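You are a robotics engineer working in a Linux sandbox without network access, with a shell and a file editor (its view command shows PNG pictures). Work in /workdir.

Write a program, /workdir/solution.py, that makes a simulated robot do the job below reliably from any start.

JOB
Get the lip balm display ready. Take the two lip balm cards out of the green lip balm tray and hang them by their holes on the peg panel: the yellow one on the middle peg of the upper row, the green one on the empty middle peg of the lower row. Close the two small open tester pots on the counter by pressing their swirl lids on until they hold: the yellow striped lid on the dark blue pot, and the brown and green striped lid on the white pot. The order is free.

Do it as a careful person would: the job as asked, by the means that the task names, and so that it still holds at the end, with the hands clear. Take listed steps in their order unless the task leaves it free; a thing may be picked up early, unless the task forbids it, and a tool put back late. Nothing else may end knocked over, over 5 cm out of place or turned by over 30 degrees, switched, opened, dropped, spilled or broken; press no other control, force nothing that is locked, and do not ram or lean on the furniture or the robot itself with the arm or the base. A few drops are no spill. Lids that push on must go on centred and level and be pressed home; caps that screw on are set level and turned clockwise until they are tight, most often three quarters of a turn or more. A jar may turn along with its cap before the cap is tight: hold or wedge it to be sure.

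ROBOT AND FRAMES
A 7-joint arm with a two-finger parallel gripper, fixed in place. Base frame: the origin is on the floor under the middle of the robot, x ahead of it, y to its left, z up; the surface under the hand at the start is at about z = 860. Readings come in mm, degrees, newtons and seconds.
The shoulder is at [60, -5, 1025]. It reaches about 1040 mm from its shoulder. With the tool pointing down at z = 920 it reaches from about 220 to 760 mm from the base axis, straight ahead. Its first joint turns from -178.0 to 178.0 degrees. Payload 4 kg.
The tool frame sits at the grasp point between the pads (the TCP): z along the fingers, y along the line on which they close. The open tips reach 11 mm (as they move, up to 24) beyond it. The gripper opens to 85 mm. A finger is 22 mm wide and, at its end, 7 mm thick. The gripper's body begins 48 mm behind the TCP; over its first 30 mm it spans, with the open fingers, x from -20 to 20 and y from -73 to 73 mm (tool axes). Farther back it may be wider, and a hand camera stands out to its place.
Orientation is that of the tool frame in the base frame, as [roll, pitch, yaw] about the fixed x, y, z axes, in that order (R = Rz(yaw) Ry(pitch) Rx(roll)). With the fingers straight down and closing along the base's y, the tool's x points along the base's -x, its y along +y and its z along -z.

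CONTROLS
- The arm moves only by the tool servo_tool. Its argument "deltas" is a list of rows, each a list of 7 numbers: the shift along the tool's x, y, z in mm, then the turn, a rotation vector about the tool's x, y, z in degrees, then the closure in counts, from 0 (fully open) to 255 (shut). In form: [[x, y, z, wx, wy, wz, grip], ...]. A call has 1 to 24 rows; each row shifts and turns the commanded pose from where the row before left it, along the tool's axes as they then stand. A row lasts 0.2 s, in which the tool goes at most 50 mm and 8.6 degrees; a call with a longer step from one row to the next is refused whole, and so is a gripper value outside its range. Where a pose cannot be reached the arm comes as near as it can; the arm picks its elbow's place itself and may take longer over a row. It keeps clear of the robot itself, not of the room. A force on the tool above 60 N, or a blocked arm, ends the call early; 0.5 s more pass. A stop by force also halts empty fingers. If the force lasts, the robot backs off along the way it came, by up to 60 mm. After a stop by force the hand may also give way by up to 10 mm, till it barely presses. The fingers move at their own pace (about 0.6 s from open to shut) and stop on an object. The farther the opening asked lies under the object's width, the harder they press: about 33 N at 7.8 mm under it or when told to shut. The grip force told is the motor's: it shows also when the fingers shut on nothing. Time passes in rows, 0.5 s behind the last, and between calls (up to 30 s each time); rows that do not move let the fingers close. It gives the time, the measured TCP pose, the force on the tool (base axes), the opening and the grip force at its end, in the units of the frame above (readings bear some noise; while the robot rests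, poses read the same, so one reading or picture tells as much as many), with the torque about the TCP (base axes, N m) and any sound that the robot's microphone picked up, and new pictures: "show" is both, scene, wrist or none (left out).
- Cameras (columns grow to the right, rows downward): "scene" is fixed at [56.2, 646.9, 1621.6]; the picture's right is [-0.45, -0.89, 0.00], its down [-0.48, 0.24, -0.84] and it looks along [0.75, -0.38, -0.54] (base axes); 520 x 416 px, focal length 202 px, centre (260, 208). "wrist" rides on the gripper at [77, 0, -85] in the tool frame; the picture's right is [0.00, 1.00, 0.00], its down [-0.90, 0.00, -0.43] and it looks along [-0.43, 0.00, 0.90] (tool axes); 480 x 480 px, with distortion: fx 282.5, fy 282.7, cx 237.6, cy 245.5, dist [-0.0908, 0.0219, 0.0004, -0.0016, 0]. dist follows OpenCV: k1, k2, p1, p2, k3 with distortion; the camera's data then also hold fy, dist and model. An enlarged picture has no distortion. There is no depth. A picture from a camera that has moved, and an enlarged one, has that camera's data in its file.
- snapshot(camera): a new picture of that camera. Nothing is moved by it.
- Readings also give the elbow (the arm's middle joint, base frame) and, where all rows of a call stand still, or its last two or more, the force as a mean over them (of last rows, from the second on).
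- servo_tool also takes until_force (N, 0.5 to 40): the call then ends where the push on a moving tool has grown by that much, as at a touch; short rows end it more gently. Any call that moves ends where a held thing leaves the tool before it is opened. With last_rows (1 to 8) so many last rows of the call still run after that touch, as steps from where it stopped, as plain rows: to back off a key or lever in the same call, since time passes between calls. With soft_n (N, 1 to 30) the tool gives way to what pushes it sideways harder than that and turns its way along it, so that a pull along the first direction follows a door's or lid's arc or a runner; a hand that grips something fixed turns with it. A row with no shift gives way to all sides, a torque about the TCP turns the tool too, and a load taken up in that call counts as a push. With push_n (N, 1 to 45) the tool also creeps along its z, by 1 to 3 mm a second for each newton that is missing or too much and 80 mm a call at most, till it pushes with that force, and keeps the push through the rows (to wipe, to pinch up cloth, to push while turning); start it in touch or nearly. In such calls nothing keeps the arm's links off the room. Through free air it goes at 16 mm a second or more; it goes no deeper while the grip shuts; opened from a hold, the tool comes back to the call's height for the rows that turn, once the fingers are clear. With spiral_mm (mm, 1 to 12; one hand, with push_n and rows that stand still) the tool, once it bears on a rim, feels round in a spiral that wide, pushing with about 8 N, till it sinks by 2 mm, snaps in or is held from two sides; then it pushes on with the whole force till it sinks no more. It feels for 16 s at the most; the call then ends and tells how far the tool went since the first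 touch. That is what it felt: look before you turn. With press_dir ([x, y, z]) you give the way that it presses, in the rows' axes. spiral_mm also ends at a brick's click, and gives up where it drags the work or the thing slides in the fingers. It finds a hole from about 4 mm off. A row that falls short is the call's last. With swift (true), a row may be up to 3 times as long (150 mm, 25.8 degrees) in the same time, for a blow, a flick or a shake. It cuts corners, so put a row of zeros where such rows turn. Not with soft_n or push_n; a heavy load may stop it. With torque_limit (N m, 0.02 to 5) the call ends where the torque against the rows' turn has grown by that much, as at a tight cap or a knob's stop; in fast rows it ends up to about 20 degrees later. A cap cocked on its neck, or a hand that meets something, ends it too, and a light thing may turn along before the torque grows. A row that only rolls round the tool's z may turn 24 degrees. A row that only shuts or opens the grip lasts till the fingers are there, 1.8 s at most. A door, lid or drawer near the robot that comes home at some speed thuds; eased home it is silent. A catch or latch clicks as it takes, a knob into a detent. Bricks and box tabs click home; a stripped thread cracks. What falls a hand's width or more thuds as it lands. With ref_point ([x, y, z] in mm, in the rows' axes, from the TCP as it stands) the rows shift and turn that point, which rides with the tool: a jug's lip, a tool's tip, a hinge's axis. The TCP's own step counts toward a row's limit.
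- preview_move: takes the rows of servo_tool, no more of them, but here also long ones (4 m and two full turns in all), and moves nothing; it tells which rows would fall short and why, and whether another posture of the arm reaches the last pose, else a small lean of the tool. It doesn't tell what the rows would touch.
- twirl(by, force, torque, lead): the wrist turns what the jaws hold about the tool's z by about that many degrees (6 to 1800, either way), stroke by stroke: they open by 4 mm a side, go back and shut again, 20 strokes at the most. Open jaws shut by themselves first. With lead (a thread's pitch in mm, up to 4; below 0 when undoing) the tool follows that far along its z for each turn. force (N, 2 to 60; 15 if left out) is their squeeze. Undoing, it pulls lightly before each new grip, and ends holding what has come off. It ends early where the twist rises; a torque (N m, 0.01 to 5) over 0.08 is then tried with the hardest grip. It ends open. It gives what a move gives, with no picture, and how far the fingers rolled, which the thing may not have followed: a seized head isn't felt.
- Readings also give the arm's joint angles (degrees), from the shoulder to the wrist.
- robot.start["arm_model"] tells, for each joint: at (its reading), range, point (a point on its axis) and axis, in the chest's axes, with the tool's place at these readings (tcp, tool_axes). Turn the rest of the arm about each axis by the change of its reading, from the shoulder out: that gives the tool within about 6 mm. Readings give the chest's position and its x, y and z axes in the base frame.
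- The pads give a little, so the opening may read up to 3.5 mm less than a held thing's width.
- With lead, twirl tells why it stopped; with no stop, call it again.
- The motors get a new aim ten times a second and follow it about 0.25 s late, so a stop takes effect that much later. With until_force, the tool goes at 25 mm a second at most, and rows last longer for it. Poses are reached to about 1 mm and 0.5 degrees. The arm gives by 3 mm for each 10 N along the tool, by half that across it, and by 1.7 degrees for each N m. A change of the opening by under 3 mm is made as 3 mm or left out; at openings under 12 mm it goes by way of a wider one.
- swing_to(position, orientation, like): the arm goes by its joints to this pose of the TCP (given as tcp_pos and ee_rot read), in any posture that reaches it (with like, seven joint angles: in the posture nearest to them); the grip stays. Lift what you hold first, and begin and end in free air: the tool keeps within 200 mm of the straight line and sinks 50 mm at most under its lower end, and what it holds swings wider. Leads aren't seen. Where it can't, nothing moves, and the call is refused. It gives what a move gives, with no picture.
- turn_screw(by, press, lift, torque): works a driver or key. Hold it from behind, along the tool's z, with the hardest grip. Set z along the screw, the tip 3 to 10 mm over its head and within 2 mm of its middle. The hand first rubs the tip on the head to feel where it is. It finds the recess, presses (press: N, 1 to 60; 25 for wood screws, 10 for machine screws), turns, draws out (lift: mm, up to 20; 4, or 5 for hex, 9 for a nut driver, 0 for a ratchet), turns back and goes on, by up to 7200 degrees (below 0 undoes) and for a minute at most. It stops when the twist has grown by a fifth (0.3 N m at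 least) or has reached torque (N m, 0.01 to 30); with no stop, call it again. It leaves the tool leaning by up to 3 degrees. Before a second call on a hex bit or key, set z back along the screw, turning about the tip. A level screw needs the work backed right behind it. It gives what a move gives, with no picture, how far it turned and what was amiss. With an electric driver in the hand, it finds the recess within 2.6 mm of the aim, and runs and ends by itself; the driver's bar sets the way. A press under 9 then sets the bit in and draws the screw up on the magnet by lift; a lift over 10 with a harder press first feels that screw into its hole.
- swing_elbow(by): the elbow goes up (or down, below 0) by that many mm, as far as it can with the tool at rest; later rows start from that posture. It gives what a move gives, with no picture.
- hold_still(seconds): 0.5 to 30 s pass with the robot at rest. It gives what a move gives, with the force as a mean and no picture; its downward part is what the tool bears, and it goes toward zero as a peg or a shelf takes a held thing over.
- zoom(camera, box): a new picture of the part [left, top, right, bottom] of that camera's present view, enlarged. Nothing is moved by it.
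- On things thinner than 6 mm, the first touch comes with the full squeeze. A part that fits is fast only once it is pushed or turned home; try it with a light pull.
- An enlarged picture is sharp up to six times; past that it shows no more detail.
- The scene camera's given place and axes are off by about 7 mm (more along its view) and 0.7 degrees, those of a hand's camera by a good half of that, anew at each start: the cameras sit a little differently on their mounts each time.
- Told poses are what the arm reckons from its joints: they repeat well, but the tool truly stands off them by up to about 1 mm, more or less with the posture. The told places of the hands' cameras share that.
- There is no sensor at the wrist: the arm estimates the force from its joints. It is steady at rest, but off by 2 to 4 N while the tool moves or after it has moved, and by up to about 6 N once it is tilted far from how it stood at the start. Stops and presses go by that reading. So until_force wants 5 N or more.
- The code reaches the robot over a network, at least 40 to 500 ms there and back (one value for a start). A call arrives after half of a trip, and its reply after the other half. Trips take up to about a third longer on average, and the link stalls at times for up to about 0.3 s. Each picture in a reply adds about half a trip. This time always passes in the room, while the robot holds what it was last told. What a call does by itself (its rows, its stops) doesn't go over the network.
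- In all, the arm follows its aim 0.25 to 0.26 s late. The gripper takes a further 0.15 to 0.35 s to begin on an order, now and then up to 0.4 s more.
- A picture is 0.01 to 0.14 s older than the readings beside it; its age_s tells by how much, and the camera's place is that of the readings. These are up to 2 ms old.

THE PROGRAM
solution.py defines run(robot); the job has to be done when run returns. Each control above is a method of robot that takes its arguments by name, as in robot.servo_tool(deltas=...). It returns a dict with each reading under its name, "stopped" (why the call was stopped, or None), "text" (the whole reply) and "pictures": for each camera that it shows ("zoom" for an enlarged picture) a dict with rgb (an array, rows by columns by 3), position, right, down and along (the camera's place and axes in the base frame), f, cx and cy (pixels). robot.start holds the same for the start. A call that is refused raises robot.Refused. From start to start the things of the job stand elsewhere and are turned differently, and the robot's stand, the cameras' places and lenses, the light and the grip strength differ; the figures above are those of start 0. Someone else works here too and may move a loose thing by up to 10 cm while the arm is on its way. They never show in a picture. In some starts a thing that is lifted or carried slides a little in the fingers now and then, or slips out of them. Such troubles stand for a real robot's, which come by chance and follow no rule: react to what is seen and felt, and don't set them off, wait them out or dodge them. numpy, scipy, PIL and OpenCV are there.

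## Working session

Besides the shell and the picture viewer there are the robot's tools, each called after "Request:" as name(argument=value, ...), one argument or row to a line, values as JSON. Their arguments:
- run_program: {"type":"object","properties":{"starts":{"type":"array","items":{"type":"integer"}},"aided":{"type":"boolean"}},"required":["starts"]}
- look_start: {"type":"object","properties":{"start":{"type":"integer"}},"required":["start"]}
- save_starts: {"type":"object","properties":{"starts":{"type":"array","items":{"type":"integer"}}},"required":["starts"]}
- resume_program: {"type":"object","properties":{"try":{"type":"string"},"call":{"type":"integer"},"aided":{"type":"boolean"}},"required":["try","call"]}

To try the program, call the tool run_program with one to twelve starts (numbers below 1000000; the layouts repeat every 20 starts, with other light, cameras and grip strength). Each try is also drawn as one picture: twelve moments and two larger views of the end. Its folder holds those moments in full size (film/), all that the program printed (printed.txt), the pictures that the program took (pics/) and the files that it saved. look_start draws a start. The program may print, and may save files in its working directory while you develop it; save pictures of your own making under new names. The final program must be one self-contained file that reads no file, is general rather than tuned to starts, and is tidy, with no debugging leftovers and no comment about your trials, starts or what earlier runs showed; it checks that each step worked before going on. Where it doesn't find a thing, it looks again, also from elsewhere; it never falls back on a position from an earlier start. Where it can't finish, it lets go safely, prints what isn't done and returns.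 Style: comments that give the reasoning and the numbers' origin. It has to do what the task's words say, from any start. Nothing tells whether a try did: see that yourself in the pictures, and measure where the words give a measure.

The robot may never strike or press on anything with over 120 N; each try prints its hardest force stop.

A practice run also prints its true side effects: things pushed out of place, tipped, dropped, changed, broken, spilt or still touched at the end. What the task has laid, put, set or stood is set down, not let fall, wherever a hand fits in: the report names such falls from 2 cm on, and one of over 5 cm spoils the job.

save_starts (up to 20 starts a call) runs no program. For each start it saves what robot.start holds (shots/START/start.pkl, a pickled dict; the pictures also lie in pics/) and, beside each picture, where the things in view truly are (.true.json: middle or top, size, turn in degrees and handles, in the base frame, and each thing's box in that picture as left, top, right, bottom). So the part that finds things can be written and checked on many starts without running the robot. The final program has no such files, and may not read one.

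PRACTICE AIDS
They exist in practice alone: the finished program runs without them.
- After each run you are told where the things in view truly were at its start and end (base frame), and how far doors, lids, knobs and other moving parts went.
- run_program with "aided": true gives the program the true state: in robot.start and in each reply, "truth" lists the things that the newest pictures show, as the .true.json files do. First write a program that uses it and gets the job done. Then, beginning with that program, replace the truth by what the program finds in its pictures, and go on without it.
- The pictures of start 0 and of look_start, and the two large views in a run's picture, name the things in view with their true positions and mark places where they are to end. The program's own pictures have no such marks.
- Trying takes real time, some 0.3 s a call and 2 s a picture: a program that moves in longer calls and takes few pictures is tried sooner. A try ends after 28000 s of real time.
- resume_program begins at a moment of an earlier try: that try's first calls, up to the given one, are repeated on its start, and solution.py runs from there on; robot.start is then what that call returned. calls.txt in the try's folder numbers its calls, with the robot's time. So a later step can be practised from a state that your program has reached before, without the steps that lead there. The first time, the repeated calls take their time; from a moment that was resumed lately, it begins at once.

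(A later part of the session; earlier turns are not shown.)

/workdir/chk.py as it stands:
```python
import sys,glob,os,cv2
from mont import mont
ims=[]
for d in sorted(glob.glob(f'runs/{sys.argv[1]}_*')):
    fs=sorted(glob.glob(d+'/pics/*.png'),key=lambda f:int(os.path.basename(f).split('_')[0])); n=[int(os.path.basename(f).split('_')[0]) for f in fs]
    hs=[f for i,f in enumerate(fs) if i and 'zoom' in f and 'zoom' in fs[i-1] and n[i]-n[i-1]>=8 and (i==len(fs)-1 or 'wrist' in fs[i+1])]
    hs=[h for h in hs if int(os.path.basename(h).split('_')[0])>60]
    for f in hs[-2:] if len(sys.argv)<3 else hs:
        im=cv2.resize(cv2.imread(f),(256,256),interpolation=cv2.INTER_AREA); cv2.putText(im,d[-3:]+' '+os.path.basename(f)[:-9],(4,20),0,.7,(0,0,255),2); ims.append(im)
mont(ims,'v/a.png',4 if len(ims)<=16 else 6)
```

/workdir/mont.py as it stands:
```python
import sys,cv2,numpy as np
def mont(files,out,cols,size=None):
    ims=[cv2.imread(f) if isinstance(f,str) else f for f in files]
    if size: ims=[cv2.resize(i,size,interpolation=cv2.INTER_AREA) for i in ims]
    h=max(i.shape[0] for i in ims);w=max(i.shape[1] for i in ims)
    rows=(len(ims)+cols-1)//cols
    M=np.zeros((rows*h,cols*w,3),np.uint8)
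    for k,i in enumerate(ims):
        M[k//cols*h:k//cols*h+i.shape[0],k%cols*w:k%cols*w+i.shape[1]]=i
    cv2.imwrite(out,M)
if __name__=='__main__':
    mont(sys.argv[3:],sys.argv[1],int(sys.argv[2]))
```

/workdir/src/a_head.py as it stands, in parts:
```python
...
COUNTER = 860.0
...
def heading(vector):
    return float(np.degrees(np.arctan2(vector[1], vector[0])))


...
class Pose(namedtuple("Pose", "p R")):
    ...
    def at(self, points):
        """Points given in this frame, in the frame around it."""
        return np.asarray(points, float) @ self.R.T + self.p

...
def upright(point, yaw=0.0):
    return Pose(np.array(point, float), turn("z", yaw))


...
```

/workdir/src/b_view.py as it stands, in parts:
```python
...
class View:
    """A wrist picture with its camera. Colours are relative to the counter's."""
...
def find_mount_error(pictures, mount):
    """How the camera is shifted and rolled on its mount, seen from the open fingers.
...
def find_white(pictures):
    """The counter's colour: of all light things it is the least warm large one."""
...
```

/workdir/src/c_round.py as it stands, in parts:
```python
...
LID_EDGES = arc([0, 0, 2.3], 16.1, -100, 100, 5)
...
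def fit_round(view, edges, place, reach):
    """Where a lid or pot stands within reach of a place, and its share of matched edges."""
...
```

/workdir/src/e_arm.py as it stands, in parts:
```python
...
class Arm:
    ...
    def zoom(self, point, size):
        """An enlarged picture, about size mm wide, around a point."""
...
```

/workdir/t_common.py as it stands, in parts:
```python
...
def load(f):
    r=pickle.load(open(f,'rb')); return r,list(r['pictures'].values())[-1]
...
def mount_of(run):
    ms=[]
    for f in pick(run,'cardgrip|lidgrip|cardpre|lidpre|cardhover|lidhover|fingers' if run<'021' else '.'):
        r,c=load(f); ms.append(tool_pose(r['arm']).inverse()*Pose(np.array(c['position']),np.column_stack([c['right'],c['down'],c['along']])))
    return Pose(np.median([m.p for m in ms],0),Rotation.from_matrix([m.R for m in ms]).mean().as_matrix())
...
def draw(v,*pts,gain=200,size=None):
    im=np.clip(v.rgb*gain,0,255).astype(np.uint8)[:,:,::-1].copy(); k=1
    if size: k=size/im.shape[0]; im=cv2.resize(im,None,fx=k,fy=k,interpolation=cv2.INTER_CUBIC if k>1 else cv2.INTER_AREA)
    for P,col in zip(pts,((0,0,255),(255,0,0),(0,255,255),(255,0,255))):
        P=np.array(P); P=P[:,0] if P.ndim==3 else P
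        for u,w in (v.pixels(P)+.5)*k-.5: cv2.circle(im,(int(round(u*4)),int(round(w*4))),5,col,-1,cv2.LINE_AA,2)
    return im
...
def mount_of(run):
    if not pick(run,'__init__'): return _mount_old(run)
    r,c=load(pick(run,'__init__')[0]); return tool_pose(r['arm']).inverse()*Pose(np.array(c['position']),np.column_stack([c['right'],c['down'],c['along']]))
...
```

View /workdir/v/a.png

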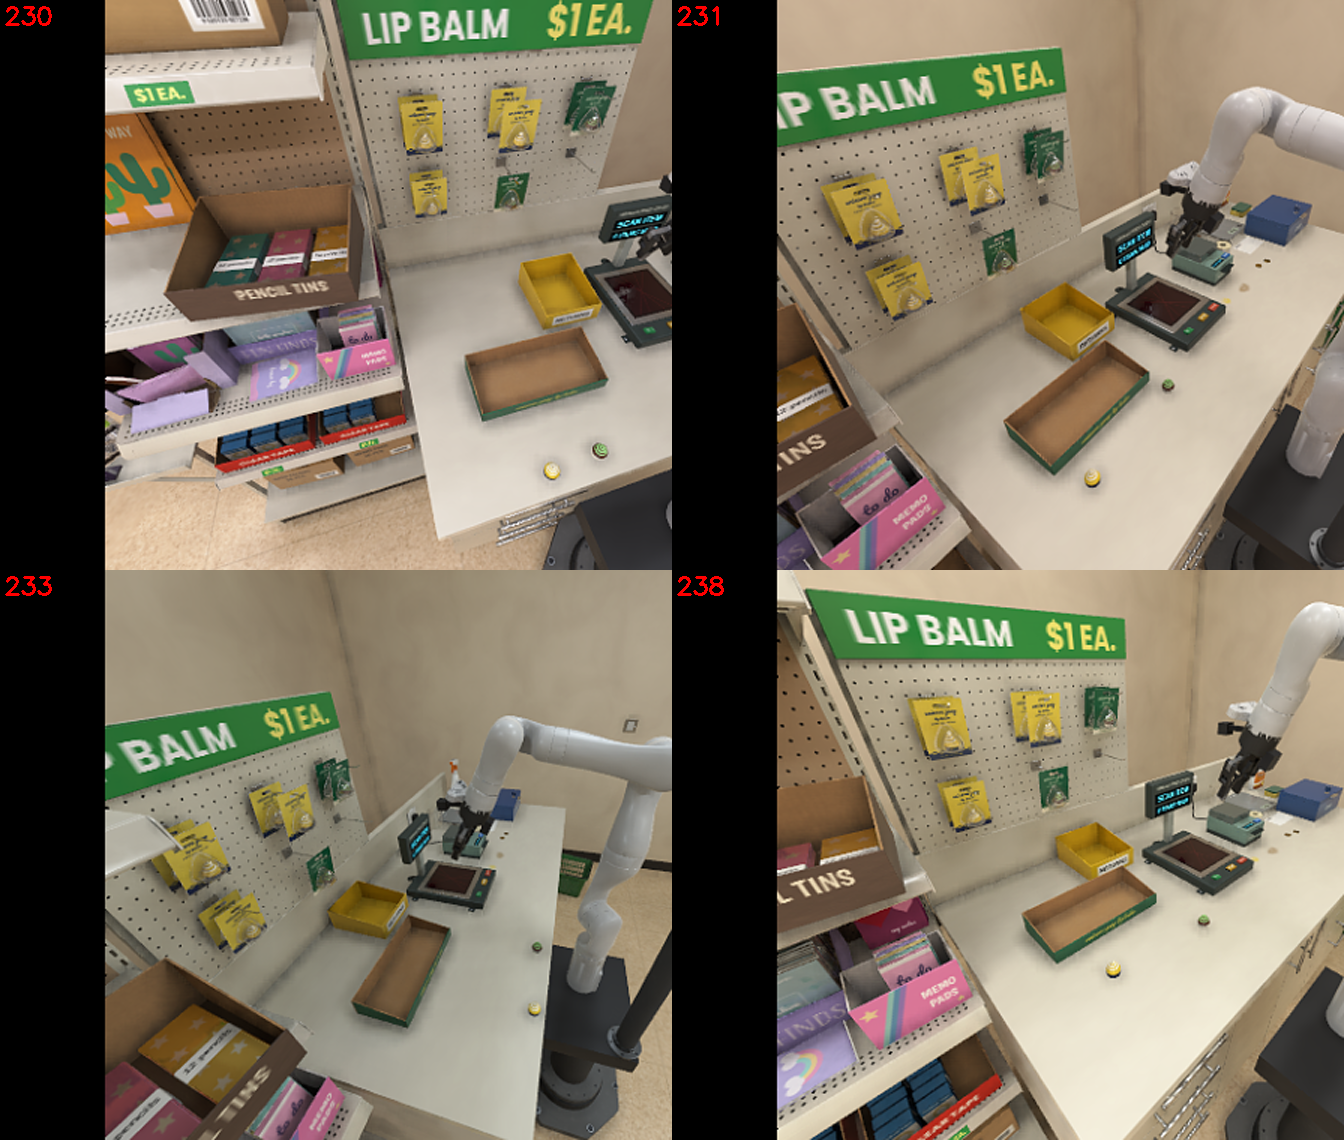

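Request:
run_program(
  starts=[240,241,242,243,244,245,246,247,248,249],
)

```text
start 240: the program ran to its end; ended at 276 s after 182 calls; force stops 0; side effects: none; picture: runs/076_start240/film.png
truly, at the start (base frame, mm): lemon lip balm middle [490.0, 385.0, 880.0], turned -89.0 degrees; upper middle peg top [868.0, 160.0, 1360.0], turned -90.0 degrees; mint lip balm middle [490.0, 283.0, 880.0], turned -89.0 degrees; lower middle peg top [845.0, 160.0, 1180.0], turned -90.0 degrees; lemon lip balm tester middle [348.0, 312.0, 866.0], turned -24.0 degrees; mint lip balm tester middle [265.0, 88.0, 866.0], turned -31.0 degrees; price checker switch middle [456.0, -112.0, 899.0], turned to 12.0 degrees (shut -12.0, open 12.0); void key middle [456.0, -190.0, 898.0], slid to -0.0 (shut 0.0, open 3.0); clear key middle [456.0, -250.0, 898.0], slid to -0.0 (shut 0.0, open 3.0); mint swirl lid middle [310.0, 0.0, 873.0], turned -90.0 degrees; returns bin middle [720.0, 108.0, 902.0], turned -90.0 degrees; mint lip balm middle [864.0, -60.0, 1307.0], turned -90.0 degrees; label printer lid middle [648.0, -450.0, 950.0], turned to -0.0 degrees (shut 0.0, open 110.0); lip balm tray middle [490.0, 278.0, 890.0], turned -90.0 degrees
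truly, at the end (base frame, mm): lemon lip balm middle [829.0, 159.0, 1307.0], turned -90.0 degrees; upper middle peg top [868.0, 160.0, 1360.0], turned -90.0 degrees; mint lip balm middle [835.0, 160.0, 1127.0], turned -90.0 degrees; lower middle peg top [845.0, 160.0, 1180.0], turned -90.0 degrees; lemon lip balm tester middle [348.0, 313.0, 866.0], turned -24.0 degrees; mint lip balm tester middle [266.0, 88.0, 866.0], turned -31.0 degrees; price checker switch middle [456.0, -112.0, 899.0], turned to 12.0 degrees (shut -12.0, open 12.0); void key middle [456.0, -190.0, 898.0], slid to -0.0 (shut 0.0, open 3.0); mint swirl lid middle [266.0, 88.0, 883.0], turned -66.0 degrees; clear key middle [456.0, -250.0, 898.0], slid to -0.0 (shut 0.0, open 3.0); mint lip balm middle [864.0, -60.0, 1307.0], turned -90.0 degrees; returns bin middle [720.0, 108.0, 902.0], turned -90.0 degrees; lip balm tray middle [490.0, 278.0, 890.0], turned -90.0 degrees
truly, parts that move: price checker switch turns from -12 (shut) to 12 (open) degrees: 12 at the start, 12 to 12 on the way, 12 at the end; void key slides from 0 (shut) to 3 (open) mm: -0 at the start, -0 to -0 on the way, -0 at the end; clear key slides from 0 (shut) to 3 (open) mm: -0 at the start, -0 to -0 on the way, -0 at the end; label printer lid turns from 0 (shut) to 110 (open) degrees: -0 at the start, -0 to -0 on the way, -0 at the end; print key slides from 0 (shut) to 3 (open) mm: -0 at the start, -0 to -0 on the way, -0 at the end
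Done: hang the yellow card.
Done: hang the green card.
Done: close the dark blue pot.
brown and green lid: the lid slid in the fingers
Done: close the white pot.

start 241: the program ran to its end; ended at 279 s after 182 calls; force stops 0; side effects: none; picture: runs/076_start241/film.png
truly, at the start (base frame, mm): lemon lip balm middle [435.0, 337.0, 880.0], turned -89.0 degrees; upper middle peg top [868.0, 160.0, 1360.0], turned -90.0 degrees; mint lip balm middle [435.0, 235.0, 880.0], turned -89.0 degrees; lower middle peg top [845.0, 160.0, 1180.0], turned -90.0 degrees; lemon lip balm tester middle [301.0, 195.0, 866.0], turned -24.0 degrees; mint lip balm tester middle [259.0, 38.0, 866.0], turned -40.0 degrees; price checker switch middle [456.0, -112.0, 899.0], turned to 12.0 degrees (shut -12.0, open 12.0); mint swirl lid middle [310.0, 0.0, 873.0], turned -90.0 degrees; void key middle [456.0, -190.0, 898.0], slid to -0.0 (shut 0.0, open 3.0); clear key middle [456.0, -250.0, 898.0], slid to -0.0 (shut 0.0, open 3.0); lip balm tray middle [435.0, 230.0, 890.0], turned -90.0 degrees; returns bin middle [665.0, 60.0, 902.0], turned -90.0 degrees
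truly, at the end (base frame, mm): lemon lip balm middle [833.0, 160.0, 1307.0], turned -90.0 degrees; upper middle peg top [868.0, 160.0, 1360.0], turned -90.0 degrees; mint lip balm middle [836.0, 160.0, 1127.0], turned -91.0 degrees; lower middle peg top [845.0, 160.0, 1180.0], turned -90.0 degrees; lemon lip balm tester middle [301.0, 195.0, 866.0], turned -25.0 degrees; mint lip balm tester middle [260.0, 38.0, 866.0], turned -40.0 degrees; price checker switch middle [456.0, -112.0, 899.0], turned to 12.0 degrees (shut -12.0, open 12.0); void key middle [456.0, -190.0, 898.0], slid to -0.0 (shut 0.0, open 3.0); mint swirl lid middle [260.0, 38.0, 883.0], turned -94.0 degrees; returns bin middle [665.0, 60.0, 902.0], turned -90.0 degrees; clear key middle [456.0, -250.0, 898.0], slid to -0.0 (shut 0.0, open 3.0); lip balm tray middle [435.0, 230.0, 890.0], turned -90.0 degrees; lemon swirl lid middle [301.0, 195.0, 883.0], turned -77.0 degrees; mint lip balm middle [864.0, -60.0, 1307.0], turned -90.0 degrees
truly, parts that move: price checker switch turns from -12 (shut) to 12 (open) degrees: 12 at the start, 12 to 12 on the way, 12 at the end; void key slides from 0 (shut) to 3 (open) mm: -0 at the start, -0 to -0 on the way, -0 at the end; clear key slides from 0 (shut) to 3 (open) mm: -0 at the start, -0 to -0 on the way, -0 at the end; label printer lid turns from 0 (shut) to 110 (open) degrees: -0 at the start, -0 to -0 on the way, -0 at the end; print key slides from 0 (shut) to 3 (open) mm: -0 at the start, -0 to -0 on the way, -0 at the end
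Done: hang the yellow card.
Done: hang the green card.
Done: close the dark blue pot.
brown and green lid: the lid slid in the fingers
Done: close the white pot.

start 242: the program ran to its end; ended at 352 s after 183 calls; force stops 0; side effects: none; picture: runs/076_start242/film.png
truly, at the start (base frame, mm): lemon lip balm middle [635.0, -158.0, 880.0], turned -134.0 degrees; upper middle peg top [727.0, -501.0, 1360.0], turned -135.0 degrees; mint lip balm middle [563.0, -231.0, 880.0], turned -134.0 degrees; lower middle peg top [711.0, -484.0, 1180.0], turned -135.0 degrees; lemon lip balm tester middle [343.0, -37.0, 866.0], turned -135.0 degrees; mint lip balm tester middle [404.0, -175.0, 866.0], turned 22.0 degrees; lemon swirl lid middle [488.0, 49.0, 873.0], turned -135.0 degrees; mint swirl lid middle [219.0, -219.0, 873.0], turned -135.0 degrees; lip balm tray middle [559.0, -234.0, 890.0], turned -135.0 degrees
truly, at the end (base frame, mm): lemon lip balm middle [702.0, -476.0, 1307.0], turned -136.0 degrees; upper middle peg top [727.0, -501.0, 1360.0], turned -135.0 degrees; mint lip balm middle [703.0, -477.0, 1127.0], turned -136.0 degrees; lower middle peg top [711.0, -484.0, 1180.0], turned -135.0 degrees; lemon lip balm tester middle [342.0, -36.0, 866.0], turned -135.0 degrees; mint lip balm tester middle [405.0, -175.0, 866.0], turned 23.0 degrees; lemon swirl lid middle [342.0, -36.0, 883.0], turned -149.0 degrees; mint swirl lid middle [405.0, -175.0, 883.0], turned -106.0 degrees; lip balm tray middle [559.0, -234.0, 890.0], turned -135.0 degrees
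truly, parts that move: price checker switch turns from -12 (shut) to 12 (open) degrees: 12 at the start, 12 to 12 on the way, 12 at the end; void key slides from 0 (shut) to 3 (open) mm: -0 at the start, -0 to -0 on the way, -0 at the end
Done: hang the yellow card.
Done: hang the green card.
Done: close the dark blue pot.
brown and green lid: the pot was not where it had been seen
Done: close the white pot.

start 243: the program ran to its end; ended at 224 s after 152 calls; force stops 0; side effects: none; picture: runs/076_start243/film.png
truly, at the start (base frame, mm): lemon lip balm middle [648.0, 337.0, 880.0], turned -89.0 degrees; upper middle peg top [918.0, 160.0, 1360.0], turned -90.0 degrees; mint lip balm middle [648.0, 235.0, 880.0], turned -89.0 degrees; lower middle peg top [895.0, 160.0, 1180.0], turned -90.0 degrees; lemon lip balm tester middle [304.0, 339.0, 866.0], turned -153.0 degrees; mint lip balm tester middle [333.0, 162.0, 866.0], turned 135.0 degrees; price checker switch middle [506.0, -112.0, 899.0], turned to 12.0 degrees (shut -12.0, open 12.0); void key middle [506.0, -190.0, 898.0], slid to -0.0 (shut 0.0, open 3.0); clear key middle [506.0, -250.0, 898.0], slid to -0.0 (shut 0.0, open 3.0); mint swirl lid middle [360.0, 0.0, 873.0], turned -90.0 degrees; lip balm tray middle [648.0, 230.0, 890.0], turned -90.0 degrees; label printer lid middle [698.0, -450.0, 950.0], turned to -0.0 degrees (shut 0.0, open 110.0)
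truly, at the end (base frame, mm): lemon lip balm middle [885.0, 160.0, 1307.0], turned -91.0 degrees; upper middle peg top [918.0, 160.0, 1360.0], turned -90.0 degrees; mint lip balm middle [882.0, 160.0, 1127.0], turned -91.0 degrees; lower middle peg top [895.0, 160.0, 1180.0], turned -90.0 degrees; lemon lip balm tester middle [305.0, 339.0, 866.0], turned -153.0 degrees; mint lip balm tester middle [334.0, 162.0, 866.0], turned 135.0 degrees; price checker switch middle [506.0, -112.0, 899.0], turned to 12.0 degrees (shut -12.0, open 12.0); void key middle [506.0, -190.0, 898.0], slid to -0.0 (shut 0.0, open 3.0); mint swirl lid middle [334.0, 162.0, 883.0], turned -59.0 degrees; clear key middle [506.0, -250.0, 898.0], slid to -0.0 (shut 0.0, open 3.0); lip balm tray middle [648.0, 230.0, 890.0], turned -90.0 degrees
truly, parts that move: price checker switch turns from -12 (shut) to 12 (open) degrees: 12 at the start, 12 to 12 on the way, 12 at the end; void key slides from 0 (shut) to 3 (open) mm: -0 at the start, -0 to -0 on the way, -0 at the end; clear key slides from 0 (shut) to 3 (open) mm: -0 at the start, -0 to -0 on the way, -0 at the end; label printer lid turns from 0 (shut) to 110 (open) degrees: -0 at the start, -0 to -0 on the way, -0 at the end; print key slides from 0 (shut) to 3 (open) mm: -0 at the start, -0 to -0 on the way, -0 at the end; top stock chest drawer slides from 0 (shut) to 615 (open) mm: 0 at the start, 0 to 0 on the way, 0 at the end; second stock chest drawer slides from 0 (shut) to 615 (open) mm: 0 at the start, 0 to 0 on the way, 0 at the end; left counter cupboard door turns from 0 (shut) to 108 (open) degrees: 0 at the start, 0 to 0 on the way, 0 at the end
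Done: hang the yellow card.
Done: hang the green card.
Done: close the dark blue pot.
Done: close the white pot.

start 244: the program ran to its end; ended at 271 s after 152 calls; force stops 0; side effects: none; picture: runs/076_start244/film.png
truly, at the start (base frame, mm): lemon lip balm middle [563.0, 287.0, 880.0], turned -89.0 degrees; upper middle peg top [868.0, 110.0, 1360.0], turned -90.0 degrees; mint lip balm middle [563.0, 185.0, 880.0], turned -89.0 degrees; lower middle peg top [845.0, 110.0, 1180.0], turned -90.0 degrees; lemon lip balm tester middle [401.0, 203.0, 866.0], turned 87.0 degrees; mint lip balm tester middle [350.0, 135.0, 866.0], turned 81.0 degrees; price checker switch middle [456.0, -162.0, 899.0], turned to 12.0 degrees (shut -12.0, open 12.0); void key middle [456.0, -240.0, 898.0], slid to -0.0 (shut 0.0, open 3.0); clear key middle [456.0, -300.0, 898.0], slid to -0.0 (shut 0.0, open 3.0); mint swirl lid middle [310.0, -50.0, 873.0], turned -90.0 degrees; lip balm tray middle [563.0, 180.0, 890.0], turned -90.0 degrees; returns bin middle [793.0, 10.0, 902.0], turned -90.0 degrees; mint lip balm middle [864.0, -110.0, 1307.0], turned -90.0 degrees
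truly, at the end (base frame, mm): lemon lip balm middle [834.0, 110.0, 1307.0], turned -88.0 degrees; upper middle peg top [868.0, 110.0, 1360.0], turned -90.0 degrees; mint lip balm middle [833.0, 110.0, 1127.0], turned -90.0 degrees; lower middle peg top [845.0, 110.0, 1180.0], turned -90.0 degrees; lemon lip balm tester middle [402.0, 203.0, 866.0], turned 87.0 degrees; mint lip balm tester middle [351.0, 136.0, 866.0], turned 81.0 degrees; price checker switch middle [456.0, -162.0, 899.0], turned to 12.0 degrees (shut -12.0, open 12.0); mint swirl lid middle [351.0, 136.0, 883.0], turned -53.0 degrees; lemon swirl lid middle [402.0, 203.0, 883.0], turned -112.0 degrees; void key middle [456.0, -240.0, 898.0], slid to -0.0 (shut 0.0, open 3.0); lip balm tray middle [563.0, 180.0, 890.0], turned -90.0 degrees; clear key middle [456.0, -300.0, 898.0], slid to -0.0 (shut 0.0, open 3.0); mint lip balm middle [864.0, -110.0, 1307.0], turned -90.0 degrees
truly, parts that move: price checker switch turns from -12 (shut) to 12 (open) degrees: 12 at the start, 12 to 12 on the way, 12 at the end; void key slides from 0 (shut) to 3 (open) mm: -0 at the start, -0 to -0 on the way, -0 at the end; clear key slides from 0 (shut) to 3 (open) mm: -0 at the start, -0 to -0 on the way, -0 at the end
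Done: hang the yellow card.
Done: hang the green card.
Done: close the dark blue pot.
Done: close the white pot.

start 245: the program ran to its end; ended at 351 s after 174 calls; force stops 0; side effects: none; picture: runs/076_start245/film.png
truly, at the start (base frame, mm): lemon lip balm middle [543.0, 387.0, 880.0], turned -89.0 degrees; upper middle peg top [868.0, 210.0, 1360.0], turned -90.0 degrees; mint lip balm middle [543.0, 285.0, 880.0], turned -89.0 degrees; lower middle peg top [845.0, 210.0, 1180.0], turned -90.0 degrees; lemon lip balm tester middle [326.0, 279.0, 866.0], turned 46.0 degrees; mint lip balm tester middle [191.0, 231.0, 866.0], turned -145.0 degrees; price checker switch middle [456.0, -62.0, 899.0], turned to 12.0 degrees (shut -12.0, open 12.0); void key middle [456.0, -140.0, 898.0], slid to -0.0 (shut 0.0, open 3.0); mint swirl lid middle [310.0, 50.0, 873.0], turned -90.0 degrees; clear key middle [456.0, -200.0, 898.0], slid to -0.0 (shut 0.0, open 3.0); lip balm tray middle [543.0, 280.0, 890.0], turned -90.0 degrees
truly, at the end (base frame, mm): lemon lip balm middle [831.0, 210.0, 1307.0], turned -90.0 degrees; upper middle peg top [868.0, 210.0, 1360.0], turned -90.0 degrees; mint lip balm middle [837.0, 210.0, 1127.0], turned -91.0 degrees; lower middle peg top [845.0, 210.0, 1180.0], turned -90.0 degrees; lemon lip balm tester middle [325.0, 278.0, 866.0], turned 46.0 degrees; mint lip balm tester middle [190.0, 232.0, 866.0], turned -145.0 degrees; price checker switch middle [456.0, -62.0, 899.0], turned to 12.0 degrees (shut -12.0, open 12.0); void key middle [456.0, -140.0, 898.0], slid to -0.0 (shut 0.0, open 3.0); clear key middle [456.0, -200.0, 898.0], slid to -0.0 (shut 0.0, open 3.0); mint lip balm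 middle [864.0, -10.0, 1307.0], turned -90.0 degrees; lip balm tray middle [543.0, 280.0, 890.0], turned -90.0 degrees; lemon swirl lid middle [325.0, 278.0, 883.0], turned -103.0 degrees
truly, parts that move: price checker switch turns from -12 (shut) to 12 (open) degrees: 12 at the start, 12 to 12 on the way, 12 at the end; void key slides from 0 (shut) to 3 (open) mm: -0 at the start, -0 to -0 on the way, -0 at the end; clear key slides from 0 (shut) to 3 (open) mm: -0 at the start, -0 to -0 on the way, -0 at the end; label printer lid turns from 0 (shut) to 110 (open) degrees: -0 at the start, -0 to -0 on the way, -0 at the end; print key slides from 0 (shut) to 3 (open) mm: -0 at the start, -0 to -0 on the way, -0 at the end; top stock chest drawer slides from 0 (shut) to 615 (open) mm: 0 at the start, 0 to 0 on the way, 0 at the end; second stock chest drawer slides from 0 (shut) to 615 (open) mm: 0 at the start, 0 to 0 on the way, 0 at the end; third stock chest drawer slides from 0 (shut) to 615 (open) mm: 0 at the start, 0 to 0 on the way, 0 at the end
Done: hang the yellow card.
green card: it slipped out of the fingers
Done: hang the green card.
Done: close the dark blue pot.
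Done: close the white pot.

start 246: the program ran to its end; ended at 255 s after 152 calls; force stops 0; side effects: none; picture: runs/076_start246/film.png
truly, at the start (base frame, mm): lemon lip balm middle [504.0, 337.0, 880.0], turned -89.0 degrees; upper middle peg top [918.0, 160.0, 1360.0], turned -90.0 degrees; mint lip balm middle [504.0, 235.0, 880.0], turned -89.0 degrees; lower middle peg top [895.0, 160.0, 1180.0], turned -90.0 degrees; lemon lip balm tester middle [239.0, 363.0, 866.0], turned 146.0 degrees; mint lip balm tester middle [395.0, 139.0, 866.0], turned 71.0 degrees; mint swirl lid middle [360.0, 0.0, 873.0], turned -90.0 degrees; price checker switch middle [506.0, -112.0, 899.0], turned to 12.0 degrees (shut -12.0, open 12.0); void key middle [506.0, -190.0, 898.0], slid to -0.0 (shut 0.0, open 3.0); clear key middle [506.0, -250.0, 898.0], slid to -0.0 (shut 0.0, open 3.0); lip balm tray middle [504.0, 230.0, 890.0], turned -90.0 degrees
truly, at the end (base frame, mm): lemon lip balm middle [882.0, 160.0, 1307.0], turned -90.0 degrees; upper middle peg top [918.0, 160.0, 1360.0], turned -90.0 degrees; mint lip balm middle [890.0, 160.0, 1127.0], turned -90.0 degrees; lower middle peg top [895.0, 160.0, 1180.0], turned -90.0 degrees; lemon lip balm tester middle [239.0, 363.0, 866.0], turned 145.0 degrees; mint lip balm tester middle [396.0, 139.0, 866.0], turned 71.0 degrees; price checker switch middle [506.0, -112.0, 899.0], turned to 12.0 degrees (shut -12.0, open 12.0); mint swirl lid middle [396.0, 139.0, 883.0], turned -97.0 degrees; void key middle [506.0, -190.0, 898.0], slid to -0.0 (shut 0.0, open 3.0); clear key middle [506.0, -250.0, 898.0], slid to -0.0 (shut 0.0, open 3.0); lip balm tray middle [504.0, 230.0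, 890.0], turned -90.0 degrees; returns bin middle [734.0, 60.0, 902.0], turned -90.0 degrees
truly, parts that move: price checker switch turns from -12 (shut) to 12 (open) degrees: 12 at the start, 12 to 12 on the way, 12 at the end; void key slides from 0 (shut) to 3 (open) mm: -0 at the start, -0 to -0 on the way, -0 at the end; clear key slides from 0 (shut) to 3 (open) mm: -0 at the start, -0 to -0 on the way, -0 at the end; print key slides from 0 (shut) to 3 (open) mm: -0 at the start, -0 to -0 on the way, -0 at the end; top stock chest drawer slides from 0 (shut) to 615 (open) mm: 0 at the start, 0 to 0 on the way, 0 at the end; second stock chest drawer slides from 0 (shut) to 615 (open) mm: 0 at the start, 0 to 0 on the way, 0 at the end; third stock chest drawer slides from 0 (shut) to 615 (open) mm: 0 at the start, 0 to 0 on the way, 0 at the end; left counter cupboard door turns from 0 (shut) to 108 (open) degrees: 0 at the start, 0 to 0 on the way, 0 at the end
Done: hang the yellow card.
Done: hang the green card.
Done: close the dark blue pot.
Done: close the white pot.

start 247: the program ran to its end; ended at 238 s after 151 calls; force stops 0; side effects: none; picture: runs/076_start247/film.png
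truly, at the start (base frame, mm): lemon lip balm middle [573.0, 337.0, 880.0], turned -89.0 degrees; upper middle peg top [868.0, 160.0, 1360.0], turned -90.0 degrees; mint lip balm middle [573.0, 235.0, 880.0], turned -89.0 degrees; lower middle peg top [845.0, 160.0, 1180.0], turned -90.0 degrees; lemon lip balm tester middle [335.0, 327.0, 866.0], turned 34.0 degrees; mint lip balm tester middle [335.0, 117.0, 866.0], turned 71.0 degrees; price checker switch middle [456.0, -112.0, 899.0], turned to 12.0 degrees (shut -12.0, open 12.0); void key middle [456.0, -190.0, 898.0], slid to -0.0 (shut 0.0, open 3.0); clear key middle [456.0, -250.0, 898.0], slid to -0.0 (shut 0.0, open 3.0); mint swirl lid middle [310.0, 0.0, 873.0], turned -90.0 degrees; mint lip balm middle [864.0, -60.0, 1307.0], turned -90.0 degrees; lip balm tray middle [573.0, 230.0, 890.0], turned -90.0 degrees; returns bin middle [803.0, 60.0, 902.0], turned -90.0 degrees; label printer lid middle [648.0, -450.0, 950.0], turned to -0.0 degrees (shut 0.0, open 110.0); label printer middle [610.0, -450.0, 895.0], turned -90.0 degrees
truly, at the end (base frame, mm): lemon lip balm middle [830.0, 160.0, 1307.0], turned -91.0 degrees; upper middle peg top [868.0, 160.0, 1360.0], turned -90.0 degrees; mint lip balm middle [831.0, 160.0, 1127.0], turned -91.0 degrees; lower middle peg top [845.0, 160.0, 1180.0], turned -90.0 degrees; lemon lip balm tester middle [335.0, 327.0, 866.0], turned 34.0 degrees; mint lip balm tester middle [335.0, 117.0, 866.0], turned 71.0 degrees; price checker switch middle [456.0, -112.0, 899.0], turned to 12.0 degrees (shut -12.0, open 12.0); void key middle [456.0, -190.0, 898.0], slid to -0.0 (shut 0.0, open 3.0); mint swirl lid middle [335.0, 117.0, 883.0], turned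 -67.0 degrees; clear key middle [456.0, -250.0, 898.0], slid to -0.0 (shut 0.0, open 3.0); lip balm tray middle [573.0, 230.0, 890.0], turned -90.0 degrees; mint lip balm middle [864.0, -60.0, 1307.0], turned -90.0 degrees
truly, parts that move: price checker switch turns from -12 (shut) to 12 (open) degrees: 12 at the start, 12 to 12 on the way, 12 at the end; void key slides from 0 (shut) to 3 (open) mm: -0 at the start, -0 to -0 on the way, -0 at the end; clear key slides from 0 (shut) to 3 (open) mm: -0 at the start, -0 to -0 on the way, -0 at the end; label printer lid turns from 0 (shut) to 110 (open) degrees: -0 at the start, -0 to -0 on the way, -0 at the end; print key slides from 0 (shut) to 3 (open) mm: -0 at the start, -0 to -0 on the way, -0 at the end
Done: hang the yellow card.
Done: hang the green card.
Done: close the dark blue pot.
Done: close the white pot.

start 248: the program ran to its end; ended at 290 s after 195 calls; force stops 0; side effects: none; picture: runs/076_start248/film.png
truly, at the start (base frame, mm): lemon lip balm middle [641.0, -52.0, 880.0], turned -134.0 degrees; upper middle peg top [762.0, -465.0, 1360.0], turned -135.0 degrees; mint lip balm middle [569.0, -124.0, 880.0], turned -134.0 degrees; lower middle peg top [746.0, -449.0, 1180.0], turned -135.0 degrees; lemon lip balm tester middle [485.0, -31.0, 866.0], turned 176.0 degrees; mint lip balm tester middle [404.0, -120.0, 866.0], turned 96.0 degrees; lemon swirl lid middle [523.0, 85.0, 873.0], turned -135.0 degrees; mint swirl lid middle [255.0, -184.0, 873.0], turned -135.0 degrees; lip balm tray middle [566.0, -127.0, 890.0], turned -135.0 degrees
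truly, at the end (base frame, mm): lemon lip balm middle [736.0, -439.0, 1307.0], turned -136.0 degrees; upper middle peg top [762.0, -465.0, 1360.0], turned -135.0 degrees; mint lip balm middle [738.0, -441.0, 1127.0], turned -137.0 degrees; lower middle peg top [746.0, -449.0, 1180.0], turned -135.0 degrees; mint lip balm tester middle [405.0, -120.0, 866.0], turned 96.0 degrees; lemon swirl lid middle [485.0, -31.0, 883.0], turned -179.0 degrees; mint swirl lid middle [405.0, -120.0, 883.0], turned -126.0 degrees; lip balm tray middle [566.0, -127.0, 890.0], turned -135.0 degrees
truly, parts that move: price checker switch turns from -12 (shut) to 12 (open) degrees: 12 at the start, 12 to 12 on the way, 12 at the end; void key slides from 0 (shut) to 3 (open) mm: -0 at the start, -0 to -0 on the way, -0 at the end; clear key slides from 0 (shut) to 3 (open) mm: -0 at the start, -0 to -0 on the way, -0 at the end
Done: hang the yellow card.
green card: it was not where it had been seen
Done: hang the green card.
Done: close the dark blue pot.
brown and green lid: the pot was not where it had been seen
Done: close the white pot.

start 249: the program ran to its end; ended at 267 s after 151 calls; force stops 0; side effects: none; picture: runs/076_start249/film.png
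truly, at the start (base frame, mm): lemon lip balm middle [428.0, 337.0, 880.0], turned -89.0 degrees; upper middle peg top [868.0, 160.0, 1360.0], turned -90.0 degrees; mint lip balm middle [428.0, 235.0, 880.0], turned -89.0 degrees; lower middle peg top [845.0, 160.0, 1180.0], turned -90.0 degrees; lemon lip balm tester middle [195.0, 351.0, 866.0], turned -13.0 degrees; mint lip balm tester middle [313.0, 115.0, 866.0], turned 26.0 degrees; price checker switch middle [456.0, -112.0, 899.0], turned to 12.0 degrees (shut -12.0, open 12.0); mint swirl lid middle [310.0, 0.0, 873.0], turned -90.0 degrees; void key middle [456.0, -190.0, 898.0], slid to -0.0 (shut 0.0, open 3.0); clear key middle [456.0, -250.0, 898.0], slid to -0.0 (shut 0.0, open 3.0); lip balm tray middle [428.0, 230.0, 890.0], turned -90.0 degrees; returns bin middle [658.0, 60.0, 902.0], turned -90.0 degrees
truly, at the end (base frame, mm): lemon lip balm middle [831.0, 160.0, 1307.0], turned -89.0 degrees; upper middle peg top [868.0, 160.0, 1360.0], turned -90.0 degrees; mint lip balm middle [832.0, 160.0, 1127.0], turned -90.0 degrees; lower middle peg top [845.0, 160.0, 1180.0], turned -90.0 degrees; mint lip balm tester middle [313.0, 114.0, 866.0], turned 26.0 degrees; price checker switch middle [456.0, -112.0, 899.0], turned to 12.0 degrees (shut -12.0, open 12.0); void key middle [456.0, -190.0, 898.0], slid to -0.0 (shut 0.0, open 3.0); mint swirl lid middle [313.0, 114.0, 883.0], turned -80.0 degrees; returns bin middle [658.0, 60.0, 902.0], turned -90.0 degrees; clear key middle [456.0, -250.0, 898.0], slid to -0.0 (shut 0.0, open 3.0); lip balm tray middle [428.0, 230.0, 890.0], turned -90.0 degrees; mint lip balm middle [864.0, -60.0, 1307.0], turned -90.0 degrees
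truly, parts that move: price checker switch turns from -12 (shut) to 12 (open) degrees: 12 at the start, 12 to 12 on the way, 12 at the end; void key slides from 0 (shut) to 3 (open) mm: -0 at the start, -0 to -0 on the way, -0 at the end; clear key slides from 0 (shut) to 3 (open) mm: -0 at the start, -0 to -0 on the way, -0 at the end; label printer lid turns from 0 (shut) to 110 (open) degrees: -0 at the start, -0 to -0 on the way, -0 at the end; print key slides from 0 (shut) to 3 (open) mm: -0 at the start, -0 to -0 on the way, -0 at the end; top stock chest drawer slides from 0 (shut) to 615 (open) mm: 0 at the start, 0 to 0 on the way, 0 at the end; second stock chest drawer slides from 0 (shut) to 615 (open) mm: 0 at the start, 0 to 0 on the way, 0 at the end; third stock chest drawer slides from 0 (shut) to 615 (open) mm: 0 at the start, 0 to 0 on the way, 0 at the end
Done: hang the yellow card.
Done: hang the green card.
Done: close the dark blue pot.
Done: close the white pot.
```

```bash
cd /workdir && python chk.py 076 all; cp v/a.png v/b.png; for s in 242 248; do ls runs/076_start$s/pics | grep png | tail -24 | tr '\n' ' '; echo; done; python - <<'E'
import glob,cv2,os
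from mont import mont
ims=[]
for s in (242,248):
    fs=sorted(glob.glob(f'runs/076_start{s}/pics/*zoom.png'),key=lambda f:int(os.path.basename(f).split('_')[0]))[-12:]
    for f in fs:
        im=cv2.resize(cv2.imread(f),(256,256),interpolation=cv2.INTER_AREA); cv2.putText(im,f'{s} '+os.path.basename(f)[:-9],(4,20),0,.7,(0,0,255),2); ims.append(im)
mont(ims,'v/a.png',6)
E
```

```text
097_zoom.png 099_zoom.png 102_zoom.png 114_zoom.png 127_zoom.png 136_wrist.png 137_zoom.png 140_wrist.png 141_zoom.png 144_zoom.png 146_zoom.png 149_zoom.png 152_zoom.png 155_zoom.png 170_wrist.png 171_zoom.png 174_wrist.png 175_zoom.png 178_zoom.png 180_zoom.png 182_zoom.png 186_zoom.png 195_zoom.png 208_zoom.png 
106_zoom.png 109_zoom.png 115_zoom.png 124_zoom.png 137_zoom.png 147_wrist.png 148_zoom.png 150_wrist.png 151_zoom.png 155_zoom.png 157_zoom.png 159_zoom.png 162_zoom.png 166_zoom.png 180_wrist.png 181_zoom.png 184_wrist.png 185_zoom.png 188_zoom.png 190_zoom.png 192_zoom.png 195_zoom.png 206_zoom.png 218_zoom.png 
```

View /workdir/v/b.png

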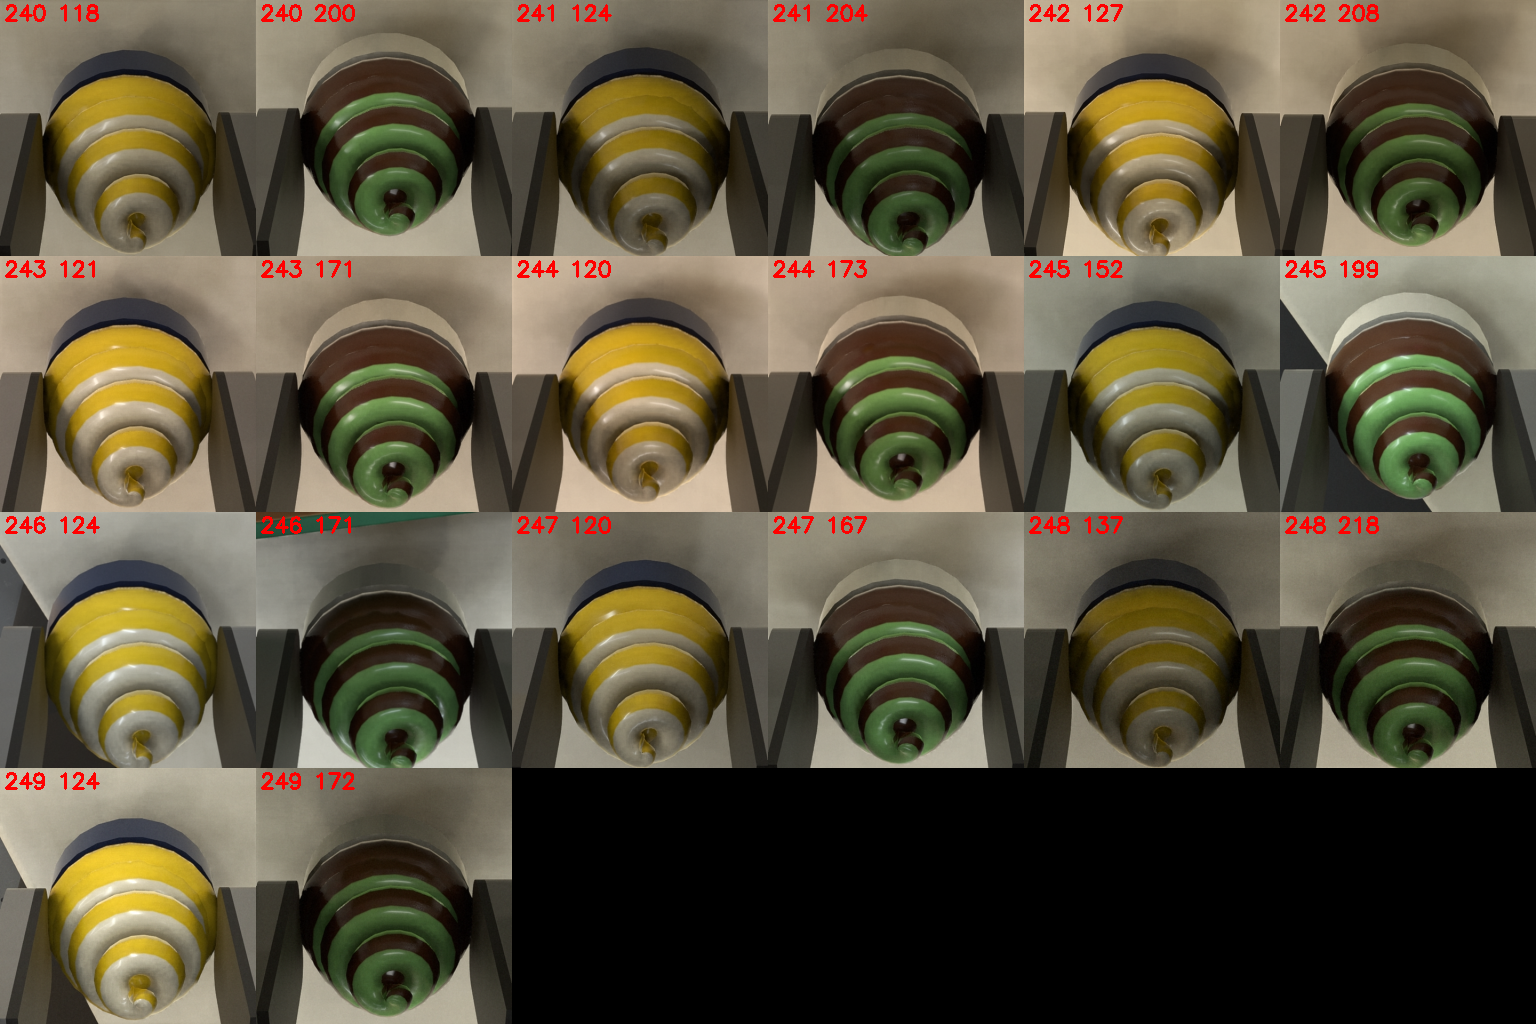

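View /workdir/v/a.png

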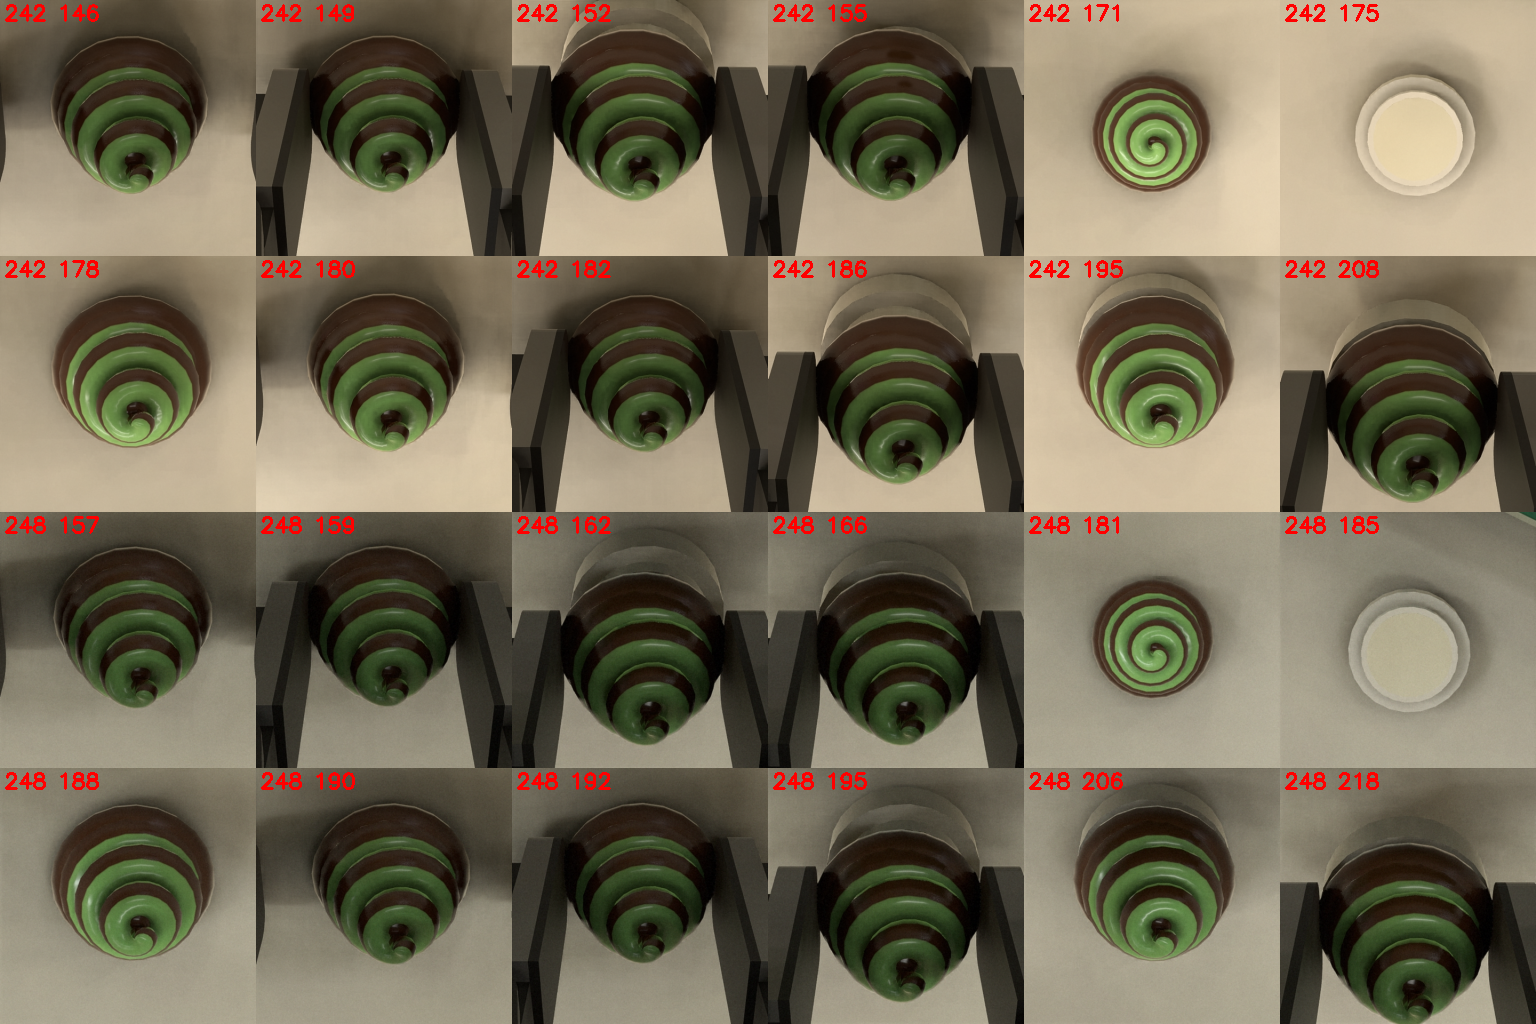

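```bash
cd /workdir && cat runs/076_start242/pics/149_zoom.json | head -c 900; echo; ls runs/076_start242/pics | grep png | head -5; cat runs/076_start242/pics/00[3-4]_wrist.json | head -c 700; echo; grep -h "lid slid\|pot was not where" runs/0[56]*/printed.txt runs/07[34]*/printed.txt | sort | uniq -c
```

```text
{"position": [263.9, -280.0, 971.4], "right": [-0.8087, -0.5881, 0.0012], "down": [-0.531, 0.7311, 0.4285], "along": [-0.253, 0.3458, -0.9036], "f": 1170.1, "cx": 225.0, "cy": 22.9, "age_s": 0.042}
000_scene.png
000_wrist.png
004_wrist.png
006_wrist.png
009_wrist.png
{"position": [407.0, -242.7, 1326.4], "right": [-0.5758, -0.8176, 0.0007], "down": [-0.8161, 0.5747, 0.0612], "along": [-0.0504, 0.0347, -0.9981], "f": 282.5, "cx": 237.6, "cy": 245.5, "fy": 282.7, "dist": [-0.0908, 0.0219, 0.0004, -0.0016, 0], "model": "radial", "age_s": 0.04}
      3 brown and green lid: the lid slid in the fingers
      1 yellow lid: the pot was not where it had been seen
```

```bash
cd /workdir && cat > t35.py <<'E'
exec(open('t_common.py').read())
import json
def files(run): return sorted([f for f in glob.glob(f'runs/{run}/pics/*.png') if 'scene' not in f],key=lambda f:int(os.path.basename(f).split('_')[0]))
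def pic(f): return dict(json.load(open(f[:-4]+'.json')),rgb=cv2.imread(f)[...,::-1].copy())
MOUNT=mount_of('073_start220')
_k={}
def VV(run,n,opening=32):
    fs=files(run)
    if run not in _k:
        ps=[pic(f) for f in fs[1:4]]; _k[run]=(MOUNT,find_mount_error(ps,MOUNT),find_white(ps))
    return View(pic([f for f in fs if int(os.path.basename(f).split('_')[0])==n][0]),*_k[run],opening)
if __name__=='__main__':
    ims=[]
    run='076_start242'
    for seq in ((144,146,149,152),(178,180,182,186)):
        v=VV(run,seq[2]); place=np.r_[v.tool.at([0,0,23.5])[:2],COUNTER]
        for n,op,reach in zip(seq,(52,52,32),(4,4,5)):
            v=VV(run,n,op); p,s=fit_round(v,LID_EDGES,place,reach); print(n,p-place,round(s,2),v.tool.p)
            ims.append(draw(v,upright(p,heading(v.camera.p-p)).at(LID_EDGES),size=400))
    mont(ims,'v/a.png',3)
E
python t35.py
```

```text
144 [-0.71  0.24  0.  ] 1.0 [ 219.17 -219.36  930.89]
146 [-0.62  0.07  0.  ] 0.82 [ 219.16 -219.39  886.37]
149 [-0.34  0.09  0.  ] 0.78 [ 219.42 -219.39  886.75]
178 [ 0.14 -0.04  0.  ] 1.0 [ 219.07 -219.8   931.39]
180 [ 0.26 -0.24  0.  ] 0.85 [ 219.16 -219.79  885.99]
182 [-0.25 -0.05  0.  ] 0.88 [ 219.04 -219.59  886.88]
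```

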